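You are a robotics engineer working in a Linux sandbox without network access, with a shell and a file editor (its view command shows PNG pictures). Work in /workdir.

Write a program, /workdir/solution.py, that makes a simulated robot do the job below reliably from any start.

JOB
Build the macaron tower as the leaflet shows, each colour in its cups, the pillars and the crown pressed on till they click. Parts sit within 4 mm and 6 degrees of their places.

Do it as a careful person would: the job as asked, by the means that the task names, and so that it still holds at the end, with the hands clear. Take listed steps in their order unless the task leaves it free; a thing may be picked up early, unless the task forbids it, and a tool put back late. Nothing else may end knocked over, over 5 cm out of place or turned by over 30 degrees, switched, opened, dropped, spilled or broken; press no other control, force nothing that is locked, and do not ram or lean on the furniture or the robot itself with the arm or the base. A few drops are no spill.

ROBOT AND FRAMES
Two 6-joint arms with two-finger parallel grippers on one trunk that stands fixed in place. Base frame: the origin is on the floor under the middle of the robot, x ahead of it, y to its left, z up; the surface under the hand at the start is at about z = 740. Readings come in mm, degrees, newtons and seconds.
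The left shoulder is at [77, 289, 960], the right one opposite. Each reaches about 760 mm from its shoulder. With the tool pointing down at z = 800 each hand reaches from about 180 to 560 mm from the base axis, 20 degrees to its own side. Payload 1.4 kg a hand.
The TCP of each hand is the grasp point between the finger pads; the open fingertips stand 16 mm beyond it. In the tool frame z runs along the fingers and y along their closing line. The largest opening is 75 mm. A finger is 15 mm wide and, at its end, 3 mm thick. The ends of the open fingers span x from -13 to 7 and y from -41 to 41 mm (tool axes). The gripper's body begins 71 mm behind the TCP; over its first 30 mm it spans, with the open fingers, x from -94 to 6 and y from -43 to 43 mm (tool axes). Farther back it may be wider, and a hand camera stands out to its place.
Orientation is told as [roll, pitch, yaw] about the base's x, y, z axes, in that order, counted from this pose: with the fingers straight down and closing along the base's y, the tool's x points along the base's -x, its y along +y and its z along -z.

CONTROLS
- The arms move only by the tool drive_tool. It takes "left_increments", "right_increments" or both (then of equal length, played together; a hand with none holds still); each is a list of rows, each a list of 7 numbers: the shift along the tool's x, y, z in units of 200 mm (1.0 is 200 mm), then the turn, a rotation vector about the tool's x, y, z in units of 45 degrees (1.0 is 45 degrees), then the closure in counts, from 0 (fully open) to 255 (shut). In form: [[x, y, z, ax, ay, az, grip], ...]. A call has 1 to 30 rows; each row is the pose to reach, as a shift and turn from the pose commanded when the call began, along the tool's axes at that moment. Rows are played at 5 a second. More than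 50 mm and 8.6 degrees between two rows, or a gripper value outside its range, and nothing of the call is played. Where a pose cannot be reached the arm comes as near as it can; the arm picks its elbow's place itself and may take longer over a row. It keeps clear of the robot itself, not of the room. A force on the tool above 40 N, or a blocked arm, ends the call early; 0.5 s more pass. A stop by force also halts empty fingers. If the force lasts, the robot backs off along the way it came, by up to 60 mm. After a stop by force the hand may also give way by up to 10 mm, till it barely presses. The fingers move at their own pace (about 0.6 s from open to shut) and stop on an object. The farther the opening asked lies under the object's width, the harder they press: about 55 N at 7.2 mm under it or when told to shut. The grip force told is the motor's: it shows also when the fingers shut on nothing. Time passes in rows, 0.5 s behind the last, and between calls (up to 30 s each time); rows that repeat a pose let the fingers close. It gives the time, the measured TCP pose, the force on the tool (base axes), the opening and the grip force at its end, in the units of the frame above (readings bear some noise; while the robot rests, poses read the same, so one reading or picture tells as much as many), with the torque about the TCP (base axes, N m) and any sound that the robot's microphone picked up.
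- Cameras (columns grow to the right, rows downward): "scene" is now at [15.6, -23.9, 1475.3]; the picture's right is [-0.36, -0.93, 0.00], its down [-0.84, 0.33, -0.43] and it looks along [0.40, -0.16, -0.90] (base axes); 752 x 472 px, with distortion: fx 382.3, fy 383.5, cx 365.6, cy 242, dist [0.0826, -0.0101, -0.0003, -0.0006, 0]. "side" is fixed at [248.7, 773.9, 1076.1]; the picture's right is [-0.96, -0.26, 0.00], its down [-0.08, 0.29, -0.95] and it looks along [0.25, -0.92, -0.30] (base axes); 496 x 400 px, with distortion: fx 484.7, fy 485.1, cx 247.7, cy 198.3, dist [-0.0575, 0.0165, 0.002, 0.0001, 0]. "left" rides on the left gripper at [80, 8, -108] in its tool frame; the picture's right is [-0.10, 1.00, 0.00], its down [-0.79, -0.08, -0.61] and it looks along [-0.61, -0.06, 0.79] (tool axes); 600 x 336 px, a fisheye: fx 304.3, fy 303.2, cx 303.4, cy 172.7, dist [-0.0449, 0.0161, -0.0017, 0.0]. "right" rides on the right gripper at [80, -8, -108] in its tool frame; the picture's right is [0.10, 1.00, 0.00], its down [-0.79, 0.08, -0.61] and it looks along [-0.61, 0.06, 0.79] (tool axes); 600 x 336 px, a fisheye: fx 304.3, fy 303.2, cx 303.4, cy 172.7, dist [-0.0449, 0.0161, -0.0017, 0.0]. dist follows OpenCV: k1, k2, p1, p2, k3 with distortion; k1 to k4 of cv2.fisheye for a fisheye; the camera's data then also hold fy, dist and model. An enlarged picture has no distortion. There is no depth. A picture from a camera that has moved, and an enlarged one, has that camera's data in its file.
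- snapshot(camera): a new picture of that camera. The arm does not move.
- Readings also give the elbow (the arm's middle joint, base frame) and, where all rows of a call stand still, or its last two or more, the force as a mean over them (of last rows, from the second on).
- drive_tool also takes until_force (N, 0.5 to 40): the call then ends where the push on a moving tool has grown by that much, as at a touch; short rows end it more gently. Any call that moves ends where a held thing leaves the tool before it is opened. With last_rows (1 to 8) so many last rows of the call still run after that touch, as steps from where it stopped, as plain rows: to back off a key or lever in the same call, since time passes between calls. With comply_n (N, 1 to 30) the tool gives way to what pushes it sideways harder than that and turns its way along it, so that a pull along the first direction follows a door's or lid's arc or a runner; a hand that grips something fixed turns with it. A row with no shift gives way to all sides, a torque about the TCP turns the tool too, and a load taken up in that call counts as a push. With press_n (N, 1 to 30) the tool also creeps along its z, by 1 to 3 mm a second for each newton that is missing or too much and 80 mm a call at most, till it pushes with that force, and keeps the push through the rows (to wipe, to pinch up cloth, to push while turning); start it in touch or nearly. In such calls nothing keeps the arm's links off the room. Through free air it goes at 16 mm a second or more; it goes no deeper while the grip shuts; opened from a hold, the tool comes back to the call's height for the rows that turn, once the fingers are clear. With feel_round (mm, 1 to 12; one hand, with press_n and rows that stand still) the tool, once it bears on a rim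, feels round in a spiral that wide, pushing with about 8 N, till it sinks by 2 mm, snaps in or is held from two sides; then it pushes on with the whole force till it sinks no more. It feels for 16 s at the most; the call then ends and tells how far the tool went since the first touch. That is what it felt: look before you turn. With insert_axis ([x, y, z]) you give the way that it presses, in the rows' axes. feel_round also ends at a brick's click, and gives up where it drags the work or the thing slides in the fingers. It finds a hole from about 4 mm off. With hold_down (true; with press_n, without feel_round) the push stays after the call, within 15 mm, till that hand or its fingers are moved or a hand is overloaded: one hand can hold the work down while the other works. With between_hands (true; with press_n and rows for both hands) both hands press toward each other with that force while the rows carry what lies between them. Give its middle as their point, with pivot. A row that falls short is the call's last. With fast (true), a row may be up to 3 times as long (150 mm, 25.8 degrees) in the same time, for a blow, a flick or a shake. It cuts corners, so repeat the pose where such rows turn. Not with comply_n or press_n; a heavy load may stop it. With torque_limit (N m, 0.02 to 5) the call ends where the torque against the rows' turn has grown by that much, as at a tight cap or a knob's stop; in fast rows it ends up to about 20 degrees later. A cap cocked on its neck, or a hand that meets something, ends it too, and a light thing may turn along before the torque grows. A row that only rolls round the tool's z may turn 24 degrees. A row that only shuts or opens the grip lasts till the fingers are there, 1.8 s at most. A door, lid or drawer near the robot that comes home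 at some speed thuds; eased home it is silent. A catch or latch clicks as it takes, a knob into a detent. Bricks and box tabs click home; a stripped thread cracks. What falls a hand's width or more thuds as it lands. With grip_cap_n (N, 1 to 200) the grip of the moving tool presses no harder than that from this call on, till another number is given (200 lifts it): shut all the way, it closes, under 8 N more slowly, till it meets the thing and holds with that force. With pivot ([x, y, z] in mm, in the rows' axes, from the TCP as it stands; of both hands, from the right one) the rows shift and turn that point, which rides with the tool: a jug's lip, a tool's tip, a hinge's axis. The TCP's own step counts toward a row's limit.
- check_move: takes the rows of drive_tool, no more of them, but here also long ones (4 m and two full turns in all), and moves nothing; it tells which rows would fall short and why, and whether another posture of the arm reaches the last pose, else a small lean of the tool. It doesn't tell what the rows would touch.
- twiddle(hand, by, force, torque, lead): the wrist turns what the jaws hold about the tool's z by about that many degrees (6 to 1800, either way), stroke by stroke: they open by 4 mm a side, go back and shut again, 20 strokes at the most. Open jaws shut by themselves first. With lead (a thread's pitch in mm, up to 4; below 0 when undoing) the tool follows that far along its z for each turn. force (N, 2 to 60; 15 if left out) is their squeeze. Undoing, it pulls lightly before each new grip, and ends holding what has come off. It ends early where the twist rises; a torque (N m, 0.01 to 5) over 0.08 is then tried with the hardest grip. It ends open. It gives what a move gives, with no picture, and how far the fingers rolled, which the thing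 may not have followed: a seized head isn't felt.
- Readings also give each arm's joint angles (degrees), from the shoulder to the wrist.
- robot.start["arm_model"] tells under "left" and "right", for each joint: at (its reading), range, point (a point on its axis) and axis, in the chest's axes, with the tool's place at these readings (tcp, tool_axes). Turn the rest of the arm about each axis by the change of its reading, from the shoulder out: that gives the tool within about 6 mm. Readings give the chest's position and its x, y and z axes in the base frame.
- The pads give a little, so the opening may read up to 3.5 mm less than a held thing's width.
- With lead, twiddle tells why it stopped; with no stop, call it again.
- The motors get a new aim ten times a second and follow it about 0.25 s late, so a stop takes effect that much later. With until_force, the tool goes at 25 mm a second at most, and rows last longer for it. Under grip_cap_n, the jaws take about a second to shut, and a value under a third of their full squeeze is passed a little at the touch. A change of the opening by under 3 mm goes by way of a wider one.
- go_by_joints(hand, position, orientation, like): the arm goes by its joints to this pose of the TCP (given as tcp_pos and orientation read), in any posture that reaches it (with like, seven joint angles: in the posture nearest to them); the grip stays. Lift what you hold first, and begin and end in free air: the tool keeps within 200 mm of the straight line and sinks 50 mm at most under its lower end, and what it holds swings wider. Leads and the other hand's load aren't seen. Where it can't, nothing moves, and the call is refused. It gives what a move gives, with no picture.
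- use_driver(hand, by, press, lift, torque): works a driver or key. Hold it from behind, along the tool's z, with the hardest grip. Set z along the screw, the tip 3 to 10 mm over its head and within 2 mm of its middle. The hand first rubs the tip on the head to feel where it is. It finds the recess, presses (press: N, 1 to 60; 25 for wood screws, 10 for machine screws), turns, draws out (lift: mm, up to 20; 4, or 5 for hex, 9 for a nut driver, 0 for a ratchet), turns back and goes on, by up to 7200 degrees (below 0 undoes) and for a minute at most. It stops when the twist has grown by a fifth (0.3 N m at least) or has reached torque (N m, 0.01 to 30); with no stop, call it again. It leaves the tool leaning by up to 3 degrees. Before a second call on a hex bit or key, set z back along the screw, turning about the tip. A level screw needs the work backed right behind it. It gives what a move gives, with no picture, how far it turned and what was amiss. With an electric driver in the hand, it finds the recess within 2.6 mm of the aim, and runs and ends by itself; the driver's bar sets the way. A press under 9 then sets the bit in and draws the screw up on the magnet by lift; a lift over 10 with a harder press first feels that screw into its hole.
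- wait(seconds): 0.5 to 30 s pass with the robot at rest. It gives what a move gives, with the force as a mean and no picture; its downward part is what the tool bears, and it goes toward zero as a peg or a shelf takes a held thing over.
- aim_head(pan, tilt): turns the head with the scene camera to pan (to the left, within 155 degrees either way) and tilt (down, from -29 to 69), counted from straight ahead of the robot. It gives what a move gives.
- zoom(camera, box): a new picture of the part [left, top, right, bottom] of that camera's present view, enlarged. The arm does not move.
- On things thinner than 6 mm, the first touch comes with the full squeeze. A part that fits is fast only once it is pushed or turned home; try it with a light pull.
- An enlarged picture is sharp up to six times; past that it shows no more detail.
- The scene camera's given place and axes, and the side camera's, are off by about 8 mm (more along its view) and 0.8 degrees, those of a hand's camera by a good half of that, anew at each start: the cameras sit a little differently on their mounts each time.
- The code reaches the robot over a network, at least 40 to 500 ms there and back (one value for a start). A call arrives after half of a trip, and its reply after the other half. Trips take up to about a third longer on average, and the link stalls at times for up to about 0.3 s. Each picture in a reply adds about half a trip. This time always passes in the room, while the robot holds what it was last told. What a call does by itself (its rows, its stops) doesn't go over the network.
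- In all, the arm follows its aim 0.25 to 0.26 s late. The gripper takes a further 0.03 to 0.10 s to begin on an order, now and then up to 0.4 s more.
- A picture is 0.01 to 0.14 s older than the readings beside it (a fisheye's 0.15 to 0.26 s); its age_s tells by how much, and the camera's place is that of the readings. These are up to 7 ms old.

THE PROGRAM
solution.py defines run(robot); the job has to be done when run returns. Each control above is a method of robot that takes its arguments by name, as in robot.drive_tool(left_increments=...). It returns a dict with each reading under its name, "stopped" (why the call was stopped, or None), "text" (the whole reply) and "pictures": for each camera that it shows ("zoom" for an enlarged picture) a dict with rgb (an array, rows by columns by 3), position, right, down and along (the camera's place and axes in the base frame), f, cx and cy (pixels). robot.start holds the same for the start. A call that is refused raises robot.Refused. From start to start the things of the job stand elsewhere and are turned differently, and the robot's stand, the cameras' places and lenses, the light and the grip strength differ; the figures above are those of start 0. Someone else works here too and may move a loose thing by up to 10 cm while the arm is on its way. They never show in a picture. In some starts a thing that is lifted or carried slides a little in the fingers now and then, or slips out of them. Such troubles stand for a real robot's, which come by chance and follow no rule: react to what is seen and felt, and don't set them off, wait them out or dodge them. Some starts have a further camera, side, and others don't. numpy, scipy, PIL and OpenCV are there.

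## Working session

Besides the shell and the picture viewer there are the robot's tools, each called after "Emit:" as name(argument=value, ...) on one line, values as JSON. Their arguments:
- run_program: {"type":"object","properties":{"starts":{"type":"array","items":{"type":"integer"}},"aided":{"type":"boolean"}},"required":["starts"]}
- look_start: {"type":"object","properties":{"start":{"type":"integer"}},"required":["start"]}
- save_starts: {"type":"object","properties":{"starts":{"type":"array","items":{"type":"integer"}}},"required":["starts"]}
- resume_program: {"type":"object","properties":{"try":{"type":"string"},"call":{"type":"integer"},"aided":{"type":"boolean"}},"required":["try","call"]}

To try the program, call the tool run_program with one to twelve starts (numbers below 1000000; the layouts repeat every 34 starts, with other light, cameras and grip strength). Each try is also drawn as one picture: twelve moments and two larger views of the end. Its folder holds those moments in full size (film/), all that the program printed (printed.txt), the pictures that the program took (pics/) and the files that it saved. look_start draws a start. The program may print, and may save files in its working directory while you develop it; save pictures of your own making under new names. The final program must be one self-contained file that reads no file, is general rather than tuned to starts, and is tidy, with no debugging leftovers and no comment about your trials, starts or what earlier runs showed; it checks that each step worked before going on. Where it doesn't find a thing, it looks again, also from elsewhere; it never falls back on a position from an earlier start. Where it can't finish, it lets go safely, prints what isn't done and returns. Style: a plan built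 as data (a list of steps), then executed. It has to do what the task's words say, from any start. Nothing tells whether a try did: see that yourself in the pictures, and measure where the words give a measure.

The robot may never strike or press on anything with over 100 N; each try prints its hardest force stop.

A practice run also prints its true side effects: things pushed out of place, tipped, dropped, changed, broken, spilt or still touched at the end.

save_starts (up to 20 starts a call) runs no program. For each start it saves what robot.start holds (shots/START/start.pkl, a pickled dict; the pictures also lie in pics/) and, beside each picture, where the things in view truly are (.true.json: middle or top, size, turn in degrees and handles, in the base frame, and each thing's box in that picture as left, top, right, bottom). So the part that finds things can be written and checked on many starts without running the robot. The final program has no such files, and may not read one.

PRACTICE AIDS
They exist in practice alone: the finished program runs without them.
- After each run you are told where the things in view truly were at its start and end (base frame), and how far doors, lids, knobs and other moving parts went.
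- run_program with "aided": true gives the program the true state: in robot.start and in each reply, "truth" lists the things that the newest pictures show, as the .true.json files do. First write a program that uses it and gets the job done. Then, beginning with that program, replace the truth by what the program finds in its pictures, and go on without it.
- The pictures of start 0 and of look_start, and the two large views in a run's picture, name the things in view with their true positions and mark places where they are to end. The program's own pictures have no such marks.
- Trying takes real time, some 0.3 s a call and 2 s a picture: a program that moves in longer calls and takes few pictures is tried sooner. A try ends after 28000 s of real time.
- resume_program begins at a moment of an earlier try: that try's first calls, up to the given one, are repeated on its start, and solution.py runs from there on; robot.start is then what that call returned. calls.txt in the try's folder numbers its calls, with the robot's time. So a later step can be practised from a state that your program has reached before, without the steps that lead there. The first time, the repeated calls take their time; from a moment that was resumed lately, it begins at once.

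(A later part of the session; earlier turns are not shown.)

```bash
cd /workdir && sed -n 1,140p solution.py
```

```text
"""Builds the macaron tower that the leaflet shows.

Each hand camera is calibrated against its own fingers, and each arm against the tower's base. Things are
found by colour and then located by fitting their outlines. The right hand builds; whatever lies beyond its
easy reach is first brought nearer. Lengths are in mm and angles in degrees.
"""
import contextlib
import functools
import itertools
import re
from collections import Counter
from dataclasses import dataclass

import cv2
import numpy as np
from scipy.linalg import block_diag
from scipy.ndimage import distance_transform_edt, map_coordinates
from scipy.optimize import least_squares
from scipy.spatial.transform import Rotation

# ---------------------------------------------------------------------------------------------- the job

# The leaflet's steps. A cup's angle is counted round the tower, as in the leaflet's view from above.
PLAN = [
    ("fill", "pink", "base", 0), ("fill", "yellow", "base", 60), ("fill", "pink", "base", 120),
    ("fill", "yellow", "base", 180), ("fill", "pink", "base", 240), ("fill", "yellow", "base", 300),
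    ("press", "long pillar", "base"),
    ("stack", "large tier", "long pillar"),
    ("fill", "green", "large tier", 45), ("fill", "brown", "large tier", 135),
    ("fill", "green", "large tier", 225), ("fill", "brown", "large tier", 315),
    ("press", "short pillar", "large tier"),
    ("stack", "small tier", "short pillar"),
    ("fill", "purple", "small tier", 30), ("fill", "purple", "small tier", 150),
    ("fill", "purple", "small tier", 270),
    ("press", "crown", "small tier"),
    ("fill", "blue", "crown", 0),
]

TABLE = 740.0
STAND_FRONT, STAND_BOTTOM, STAND_TOP, STAND_HALF_WIDTH, MAST_RADIUS = 155.0, 790.0, 852.0, 435.0, 60.0
UP = np.array([0.0, 0.0, 1.0])


@dataclass(frozen=True)
class Shape:
    """A round part. Its origin is the middle of its underside; a solid is a list of (radius, height)."""
    colour: str
    solids: tuple
    cups: tuple = ()
    cup_circle: float = 0.0
    floor: float = 0.0        # the height of the cups' floors
    seat: float = 0.0         # the height at which the tower's next part sits

    @property
    def radius(self):
        return max(r for solid in self.solids for r, _ in solid)

    @property
    def height(self):
        return max(z for solid in self.solids for _, z in solid)


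def cylinder(radius, low, high, bevel=0.7):
    return (radius, low), (radius, high - bevel), (radius - bevel, high)


def pillar(body):
    return Shape("gold", (cylinder(12.7, 0, body), cylinder(7.7, body, body + 22, 1.2),
                          cylinder(5.7, body + 22, body + 35.7, 1.2)), seat=body)


CUP_INNER, CUP_LIP, CUP_OUTER, CUP_HEIGHT = 17.3, 22.5, 23.7, 5.0
RING = cylinder(CUP_OUTER, 0, CUP_HEIGHT)
MACARON = ((10, 0), (17, 2), (19.5, 4.6), (20.6, 8), (20.6, 18), (19.5, 21.4), (17, 24), (10, 26))
FLAVOURS = ("pink", "yellow", "green", "brown", "purple", "blue")
# How a part may land when it has slipped. Its shape then only covers the place where it is touched.
ON_EDGE = {f"{flavour} on edge": flavour for flavour in FLAVOURS}
ON_SIDE = {f"{name} on its side": name for name in ("crown", "long pillar", "short pillar")}
FALLEN = {**ON_EDGE, **ON_SIDE}
SHAPES = {
    "base": Shape("white", (((97.6, 0),) + cylinder(99, 2, 18, 2), cylinder(15.5, 18, 30), cylinder(5.6, 30, 44, 1.2)),
                  (0, 60, 120, 180, 240, 300), 68.0, 18.0, 30.0),
    "large tier": Shape("white", (cylinder(80, 0, 5), cylinder(15, 5, 22)), (45, 135, 225, 315), 52.0, 5.0, 22.0),
    "small tier": Shape("white", (cylinder(70, 0, 5), cylinder(15, 5, 22)), (30, 150, 270), 42.0, 5.0, 22.0),
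    "long pillar": pillar(52.5),
    "short pillar": pillar(38),
    "crown": Shape("gold", (cylinder(12.7, 0, 36), cylinder(24.3, 36, 44, 1)), (0,), 0.0, 39.5),
    **{flavour: Shape(flavour, (MACARON,)) for flavour in FLAVOURS},
    **{name: Shape(flavour, (cylinder(22, 0, 41),)) for name, flavour in ON_EDGE.items()},
    **{name: Shape("gold", (cylinder(24.3, 0, 47) if part == "crown" else cylinder(12.7, 0, 25.4),))
       for name, part in ON_SIDE.items()},
}


class Trouble(Exception):
    """A step did not come off."""


# ---------------------------------------------------------------------------------------------- geometry

def turn(vector):
    """The rotation matrix of a rotation vector."""
    return Rotation.from_rotvec(vector, degrees=True).as_matrix()


def turn_of(matrix):
    return Rotation.from_matrix(matrix).as_rotvec(degrees=True)


def about_x(angle):
    c, s = np.cos(np.radians(angle)), np.sin(np.radians(angle))
    return np.array([[1, 0, 0], [0, c, -s], [0, s, c]])


def about_y(angle):
    c, s = np.cos(np.radians(angle)), np.sin(np.radians(angle))
    return np.array([[c, 0, s], [0, 1, 0], [-s, 0, c]])


def about_z(angle):
    c, s = np.cos(np.radians(angle)), np.sin(np.radians(angle))
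    return np.array([[c, -s, 0], [s, c, 0], [0, 0, 1]])


def unit(vectors):
    return vectors / (np.linalg.norm(vectors, axis=-1, keepdims=True) + 1e-12)


def heading(vector):
    return np.degrees(np.arctan2(vector[1], vector[0]))


def toward(angle):
    return about_z(angle)[:, 0]


def wrap(angle, period=360):
    return (angle + period / 2) % period - period / 2
```

```bash
cd /workdir && grep -n -i "click" solution.py; python3 - <<'E'
import cv2,glob,numpy as np
rows=[]
for r in ('049_start204','049_start205'):
    fs=sorted(glob.glob(f'runs/{r}/film/*.png'))[:6]
    t=[]
    for f in fs:
        im=cv2.imread(f); cv2.putText(im,r[-3:]+' '+f.split('/')[-1][:-4],(4,22),0,.7,(0,255,255),2); t.append(im)
    rows+= [np.hstack(t[:3]),np.hstack(t[3:])]
cv2.imwrite('dev/t.png',np.vstack(rows))
E
```

```text
1063:        self.snags, self.clicked = [], False
1108:        for sound in re.findall("snap|click|pop", reply.get("heard") or ""):
1109:            self.clicked = sound != "pop"
1977:        hand.clicked = False
1979:        hand.push(goal, (5, 10, 15, 21, 28), lambda: hand.clicked)
```

View /workdir/dev/t.png

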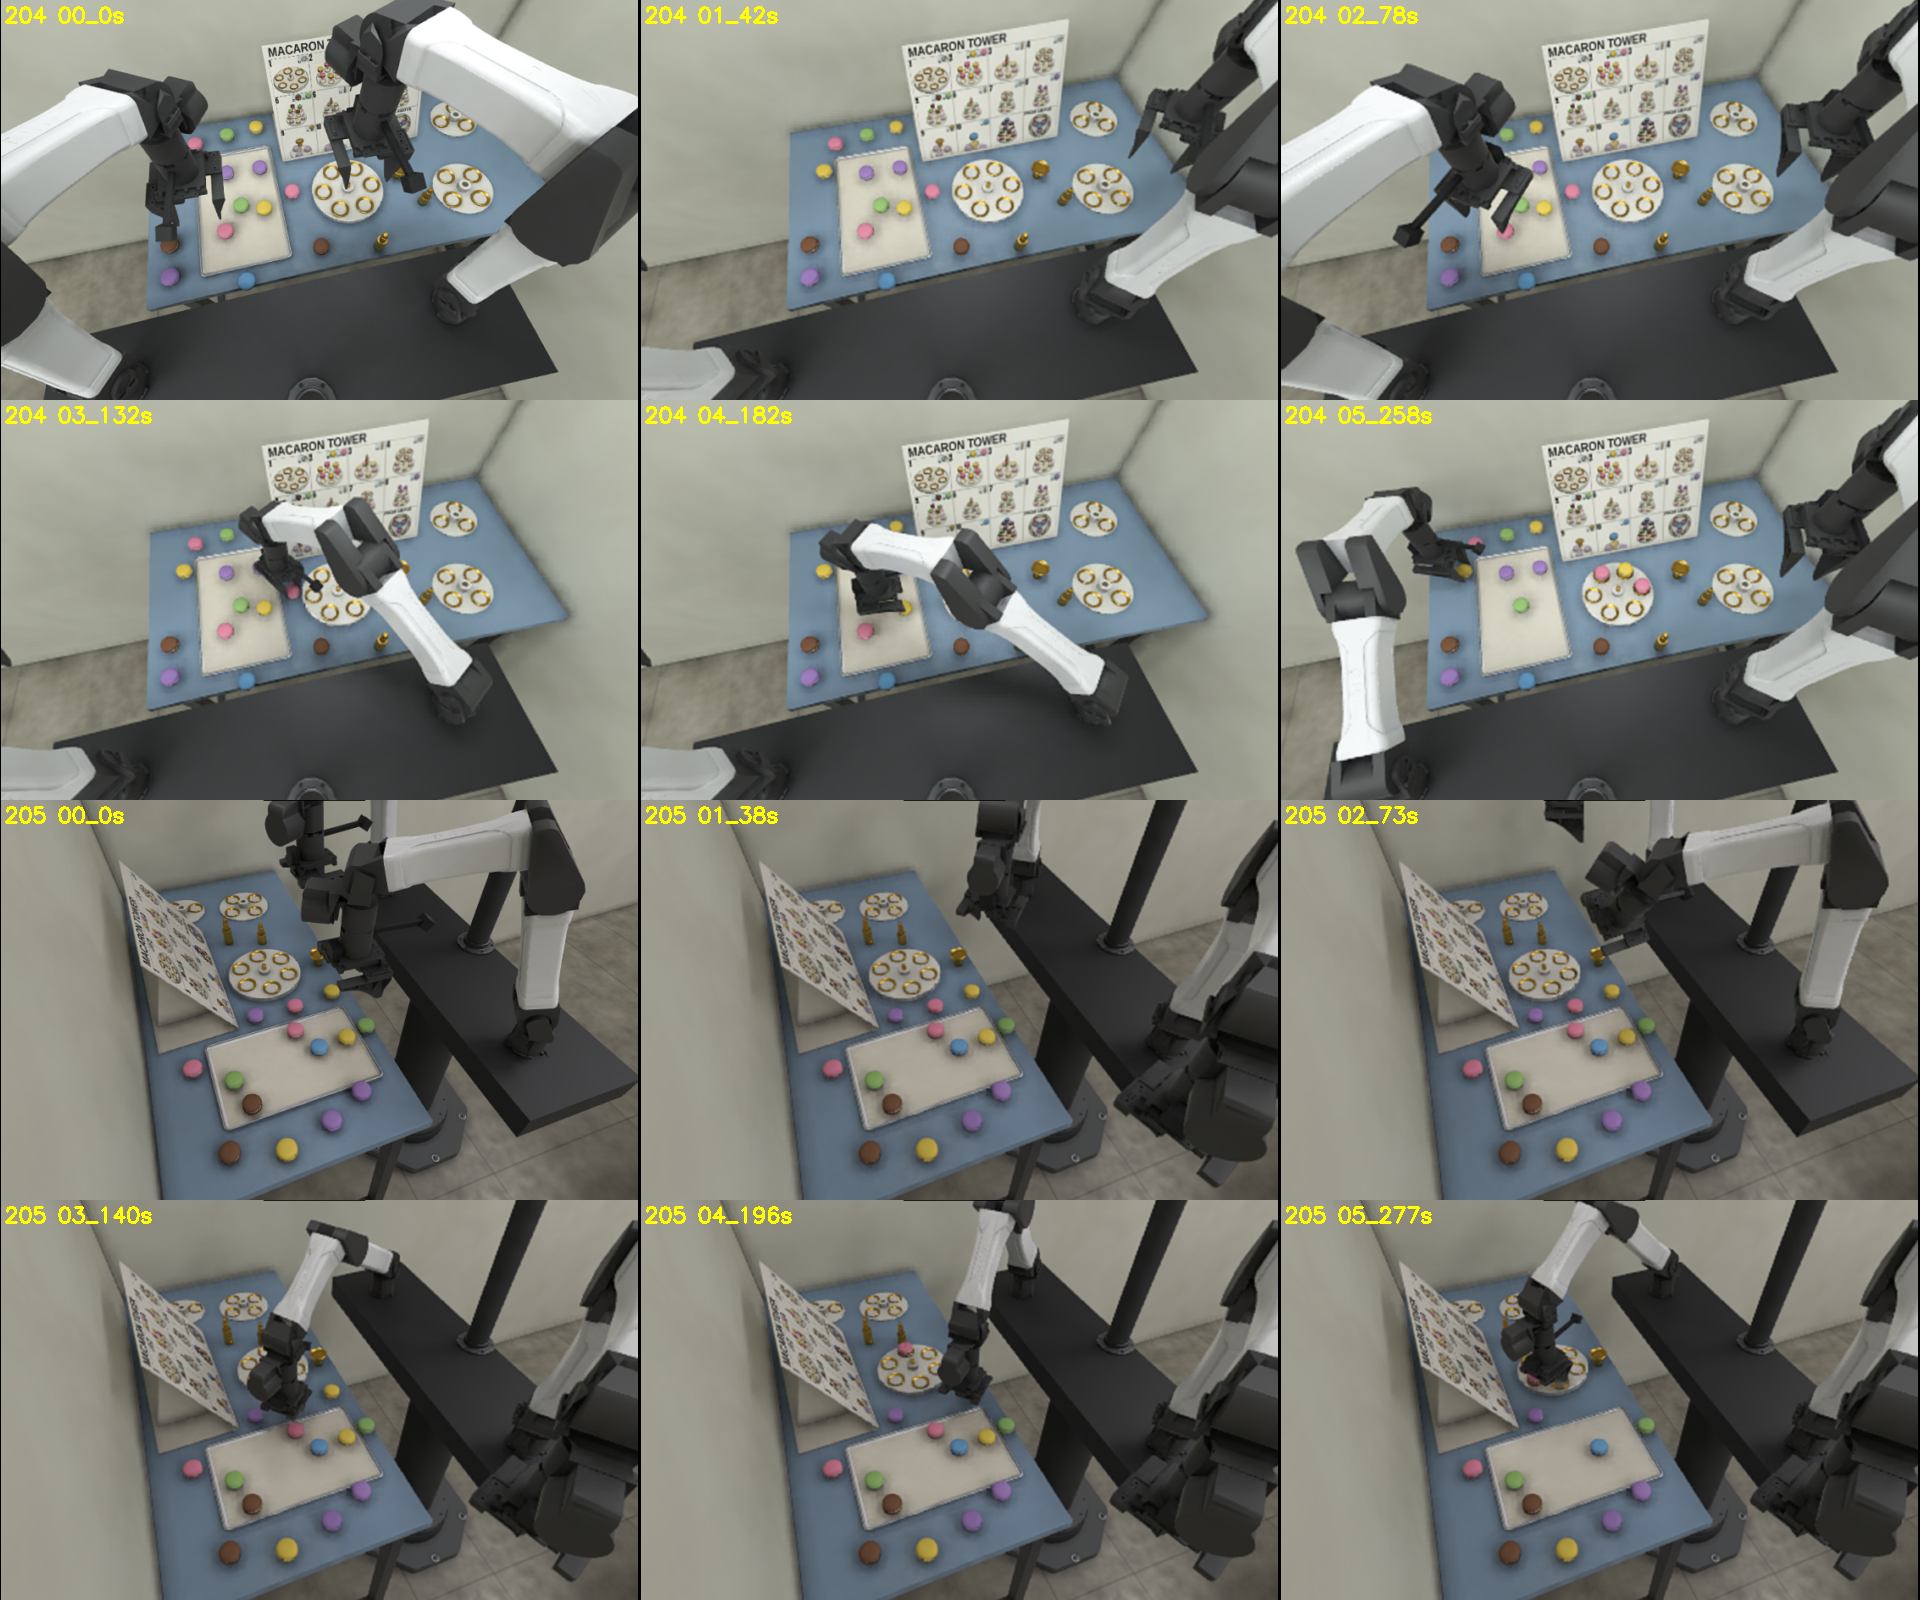

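```bash
cd /workdir && sed -n 1968,1995p solution.py; grep -n "def push" -A26 solution.py; python3 - <<'E'
import numpy as np
# base(x,y,yaw), large(x,y,yaw), small(x,y,yaw), pink, yellow, green, brown, purple : true end places of run 049
D={204:((406,-175,-93),(406,-175,87),(406,-175,147),[(467,-144),(349,-139),(403,-243)],[(410,-108),(464,-212),(346,-206)],[(441,-214),(372,-137)],[(367,-210),(445,-141)],[(429,-139),(426,-213),(363,-173)]),
205:((432,-217,-90),(432,-217,-92),(432,-217,-90),[(491,-183),(432,-285),(373,-183)],[(491,-251),(431,-150),(373,-251)],[(467,-255),(396,-180)],[(394,-253),(470,-181)],[(453,-255),(453,-180),(389,-217)]),
206:((423,-188,90),(423,-188,0),(423,-188,29),[(422,-256),(365,-154),(482,-154)],[(424,-120),(364,-222),(482,-223)],[(460,-224),(386,-151)],[(386,-225),(459,-151)],[(446,-152),(380,-187),(444,-226)]),
207:((322,-183,133),(322,-184,-18),(322,-183,131),[(276,-134),(302,-248),(389,-168)],[(256,-199),(342,-118),(368,-234)],[(346,-230),(299,-137)],[(276,-207),(368,-160)],[(331,-225),(282,-169),(355,-155)]),
208:((466,-200,-96),(466,-200,-6),(466,-200,-96),[(528,-171),(411,-160),(460,-267)],[(522,-239),(473,-132),(404,-228)],[(433,-160),(499,-240)],[(425,-233),(506,-167)],[(423,-196),(491,-165),(483,-239)]),
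209:((421,-289,-96),(421,-288,-6),(421,-288,144),[(414,-356),(483,-261),(366,-248)],[(359,-316),(476,-329),(428,-221)],[(454,-328),(388,-248)],[(381,-321),(461,-255)],[(378,-284),(446,-253),(438,-327)]),
210:((510,-113,-84),(510,-113,97),(510,-113,156),[(448,-86),(518,-181),(565,-72)],[(503,-46),(573,-140),(456,-153)],[(469,-81),(551,-145)],[(478,-154),(542,-72)],[(527,-74),(535,-147),(467,-117)]),
211:((336,-244,-177),(336,-244,-27),(336,-244,-118),[(305,-304),(299,-187),(404,-240)],[(373,-301),(367,-183),(268,-247)],[(352,-293),(320,-194)],[(385,-228),(287,-260)],[(337,-286),(297,-223),(372,-221)]),
212:((421,-312,-86),(421,-313,92),(421,-312,33),[(477,-274),(427,-380),(360,-283)],[(416,-245),(482,-341),(365,-351)],[(459,-348),(383,-277)],[(457,-275),(386,-351)],[(378,-315),(445,-348),(440,-274)]),
213:((368,-188,-17),(368,-189,12),(368,-188,-79),[(382,-255),(303,-168),(418,-143)],[(353,-122),(432,-209),(318,-234)],[(412,-217),(324,-161)],[(396,-145),(340,-233)],[(396,-221),(381,-148),(326,-197)]),
214:((359,-194,-84),(359,-194,95),(359,-194,154),[(297,-165),(415,-154),(365,-261)],[(352,-126),(419,-222),(303,-233)],[(399,-227),(319,-160)],[(393,-154),(325,-233)],[(316,-197),(383,-230),(377,-155)]),
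215:((484,-178,-91),(484,-179,179),(484,-179,29),[(544,-145),(484,-247),(426,-144)],[(542,-214),(486,-110),(425,-211)],[(521,-216),(448,-142)],[(447,-215),(522,-142)],[(505,-216),(506,-142),(441,-178)])}
P=[(68,(0,120,240)),(68,(60,180,300)),(52,(45,225)),(52,(135,315)),(42,(30,150,270))]
w=lambda a,p:(a+p/2)%p-p/2
for s,(b,l,sm,*M) in D.items():
    best=[]
    for k in range(6):
        y=b[2]+60*k
        e=max(min(np.hypot(x-b[0]-r*np.cos(np.radians(y+a)),v-b[1]-r*np.sin(np.radians(y+a))) for a in A) for (r,A),m in zip(P,M) for x,v in m)
        best.append((round(e,1),w(l[2]-y,90),w(sm[2]-y,120)))
    print(s,'worst macaron mm, large tier deg, small tier deg:',min(best))
E
cmp solution.py runs/049_start215/solution.py && echo "solution.py = the validated file"
```

```text
            hand.glide(above)
            hand.settle(above, 1.0)
            hand.glide(goal.shifted(peck + (top - 10) * UP), 0.1, touching=True)
            if hand.pose.p[2] < goal.p[2] + top - 6:
                return goal.shifted(peck)
        hand.snag(f"the {hand.load.name} does not go over its pin")

    def press(self, step, way):
        hand = way.hand
        hand.clicked = False
        goal = self.thread(hand, self.line_up(step, way, 55), PIN_LENGTH)
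        hand.push(goal, (5, 10, 15, 21, 28), lambda: hand.clicked)

    def stack(self, step, way):
        hand = way.hand
        goal = self.thread(hand, self.line_up(step, way, 60), PIN_LENGTH + hand.load.shape.seat)
        hand.push(goal, (1, 7, 14), lambda: hand.pose.p[2] < goal.p[2] + 5)

    def untwist(self, most_twist):
        """Turns the top plate back where it has been turned, by the macarons that sit in it."""
        for step, thing in reversed(self.done.items()):
            deck, twist = self.room.deck, self.room.twist
            if abs(twist) > most_twist and thing.host is deck and thing.name in FLAVOURS:
                way = Planner(self.hands, thing).direct(thing.pose)
                if way:
                    back = about_z(-np.clip(twist + np.sign(twist), -15, 15))
                    self.grasp(thing, way)
                    way.hand.glide(Pose(deck.pose.p, back) @ Pose(-deck.pose.p) @ way.hand.pose, 0.1, touching=True)
1314:    def push(self, goal, depths, is_home):
1315-        """Aims ever deeper under a goal, which makes the soft joints press ever harder, till the load is home."""
1316-        start = self.pose
1317-        for depth in depths:
1318-            deeper = goal.shifted(-depth * UP)
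1319-            self.glide(deeper, 0.1, start, touching=True)
1320-            if is_home():
1321-                return
1322-            start = deeper
1323-        self.snag(f"the {self.load.name} does not go home")
1324-
1325-    def relaxing(self):
1326-        """Commands that bring the aim back to where the arm is."""
1327-        q, parts = bent(self.joints), 1 + int(3 * rows_between(forward(self.name, self.aim), self.read_pose))
1328-        return [(aim, np.zeros(6), self.grip) for aim in [*np.linspace(self.aim, q, parts + 1)[1:], q]]
1329-
1330-    def set_opening(self, opening, **options):
1331-        """Opens or shuts the fingers. The joints are relaxed first, so that the jolt does not shift the hand."""
1332-        grip = int(round(255 * np.clip(1 - opening / FULL_OPENING, 0, 1)))
1333-        if self.drive(self.relaxing() + [(bent(self.joints), np.zeros(6), grip)], **options):
1334-            self.drive([(self.aim, self.slack, grip)], **options)
1335-
1336-
1337-# ---------------------------------------------------------------------------------------------- the survey
1338-
1339-FINGER_BOX = [170, 60, 430, 320]
1340-ROLLS = (0, 45, -45, 90, -90)
204 worst macaron mm, large tier deg, small tier deg: (np.float64(1.1), 0.0, 0.0)
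205 worst macaron mm, large tier deg, small tier deg: (np.float64(2.2), -2.0, 0.0)
206 worst macaron mm, large tier deg, small tier deg: (np.float64(2.0), 0.0, -1.0)
207 worst macaron mm, large tier deg, small tier deg: (np.float64(2.4), -1.0, -2.0)
208 worst macaron mm, large tier deg, small tier deg: (np.float64(1.4), 0.0, 0.0)
209 worst macaron mm, large tier deg, small tier deg: (np.float64(2.0), 0.0, 0.0)
210 worst macaron mm, large tier deg, small tier deg: (np.float64(1.3), 1.0, 0.0)
211 worst macaron mm, large tier deg, small tier deg: (np.float64(2.5), 0.0, -1.0)
212 worst macaron mm, large tier deg, small tier deg: (np.float64(2.9), -2.0, -1.0)
213 worst macaron mm, large tier deg, small tier deg: (np.float64(2.4), -1.0, -2.0)
214 worst macaron mm, large tier deg, small tier deg: (np.float64(2.1), -1.0, -2.0)
215 worst macaron mm, large tier deg, small tier deg: (np.float64(1.6), 0.0, 0.0)
solution.py = the validated file
```

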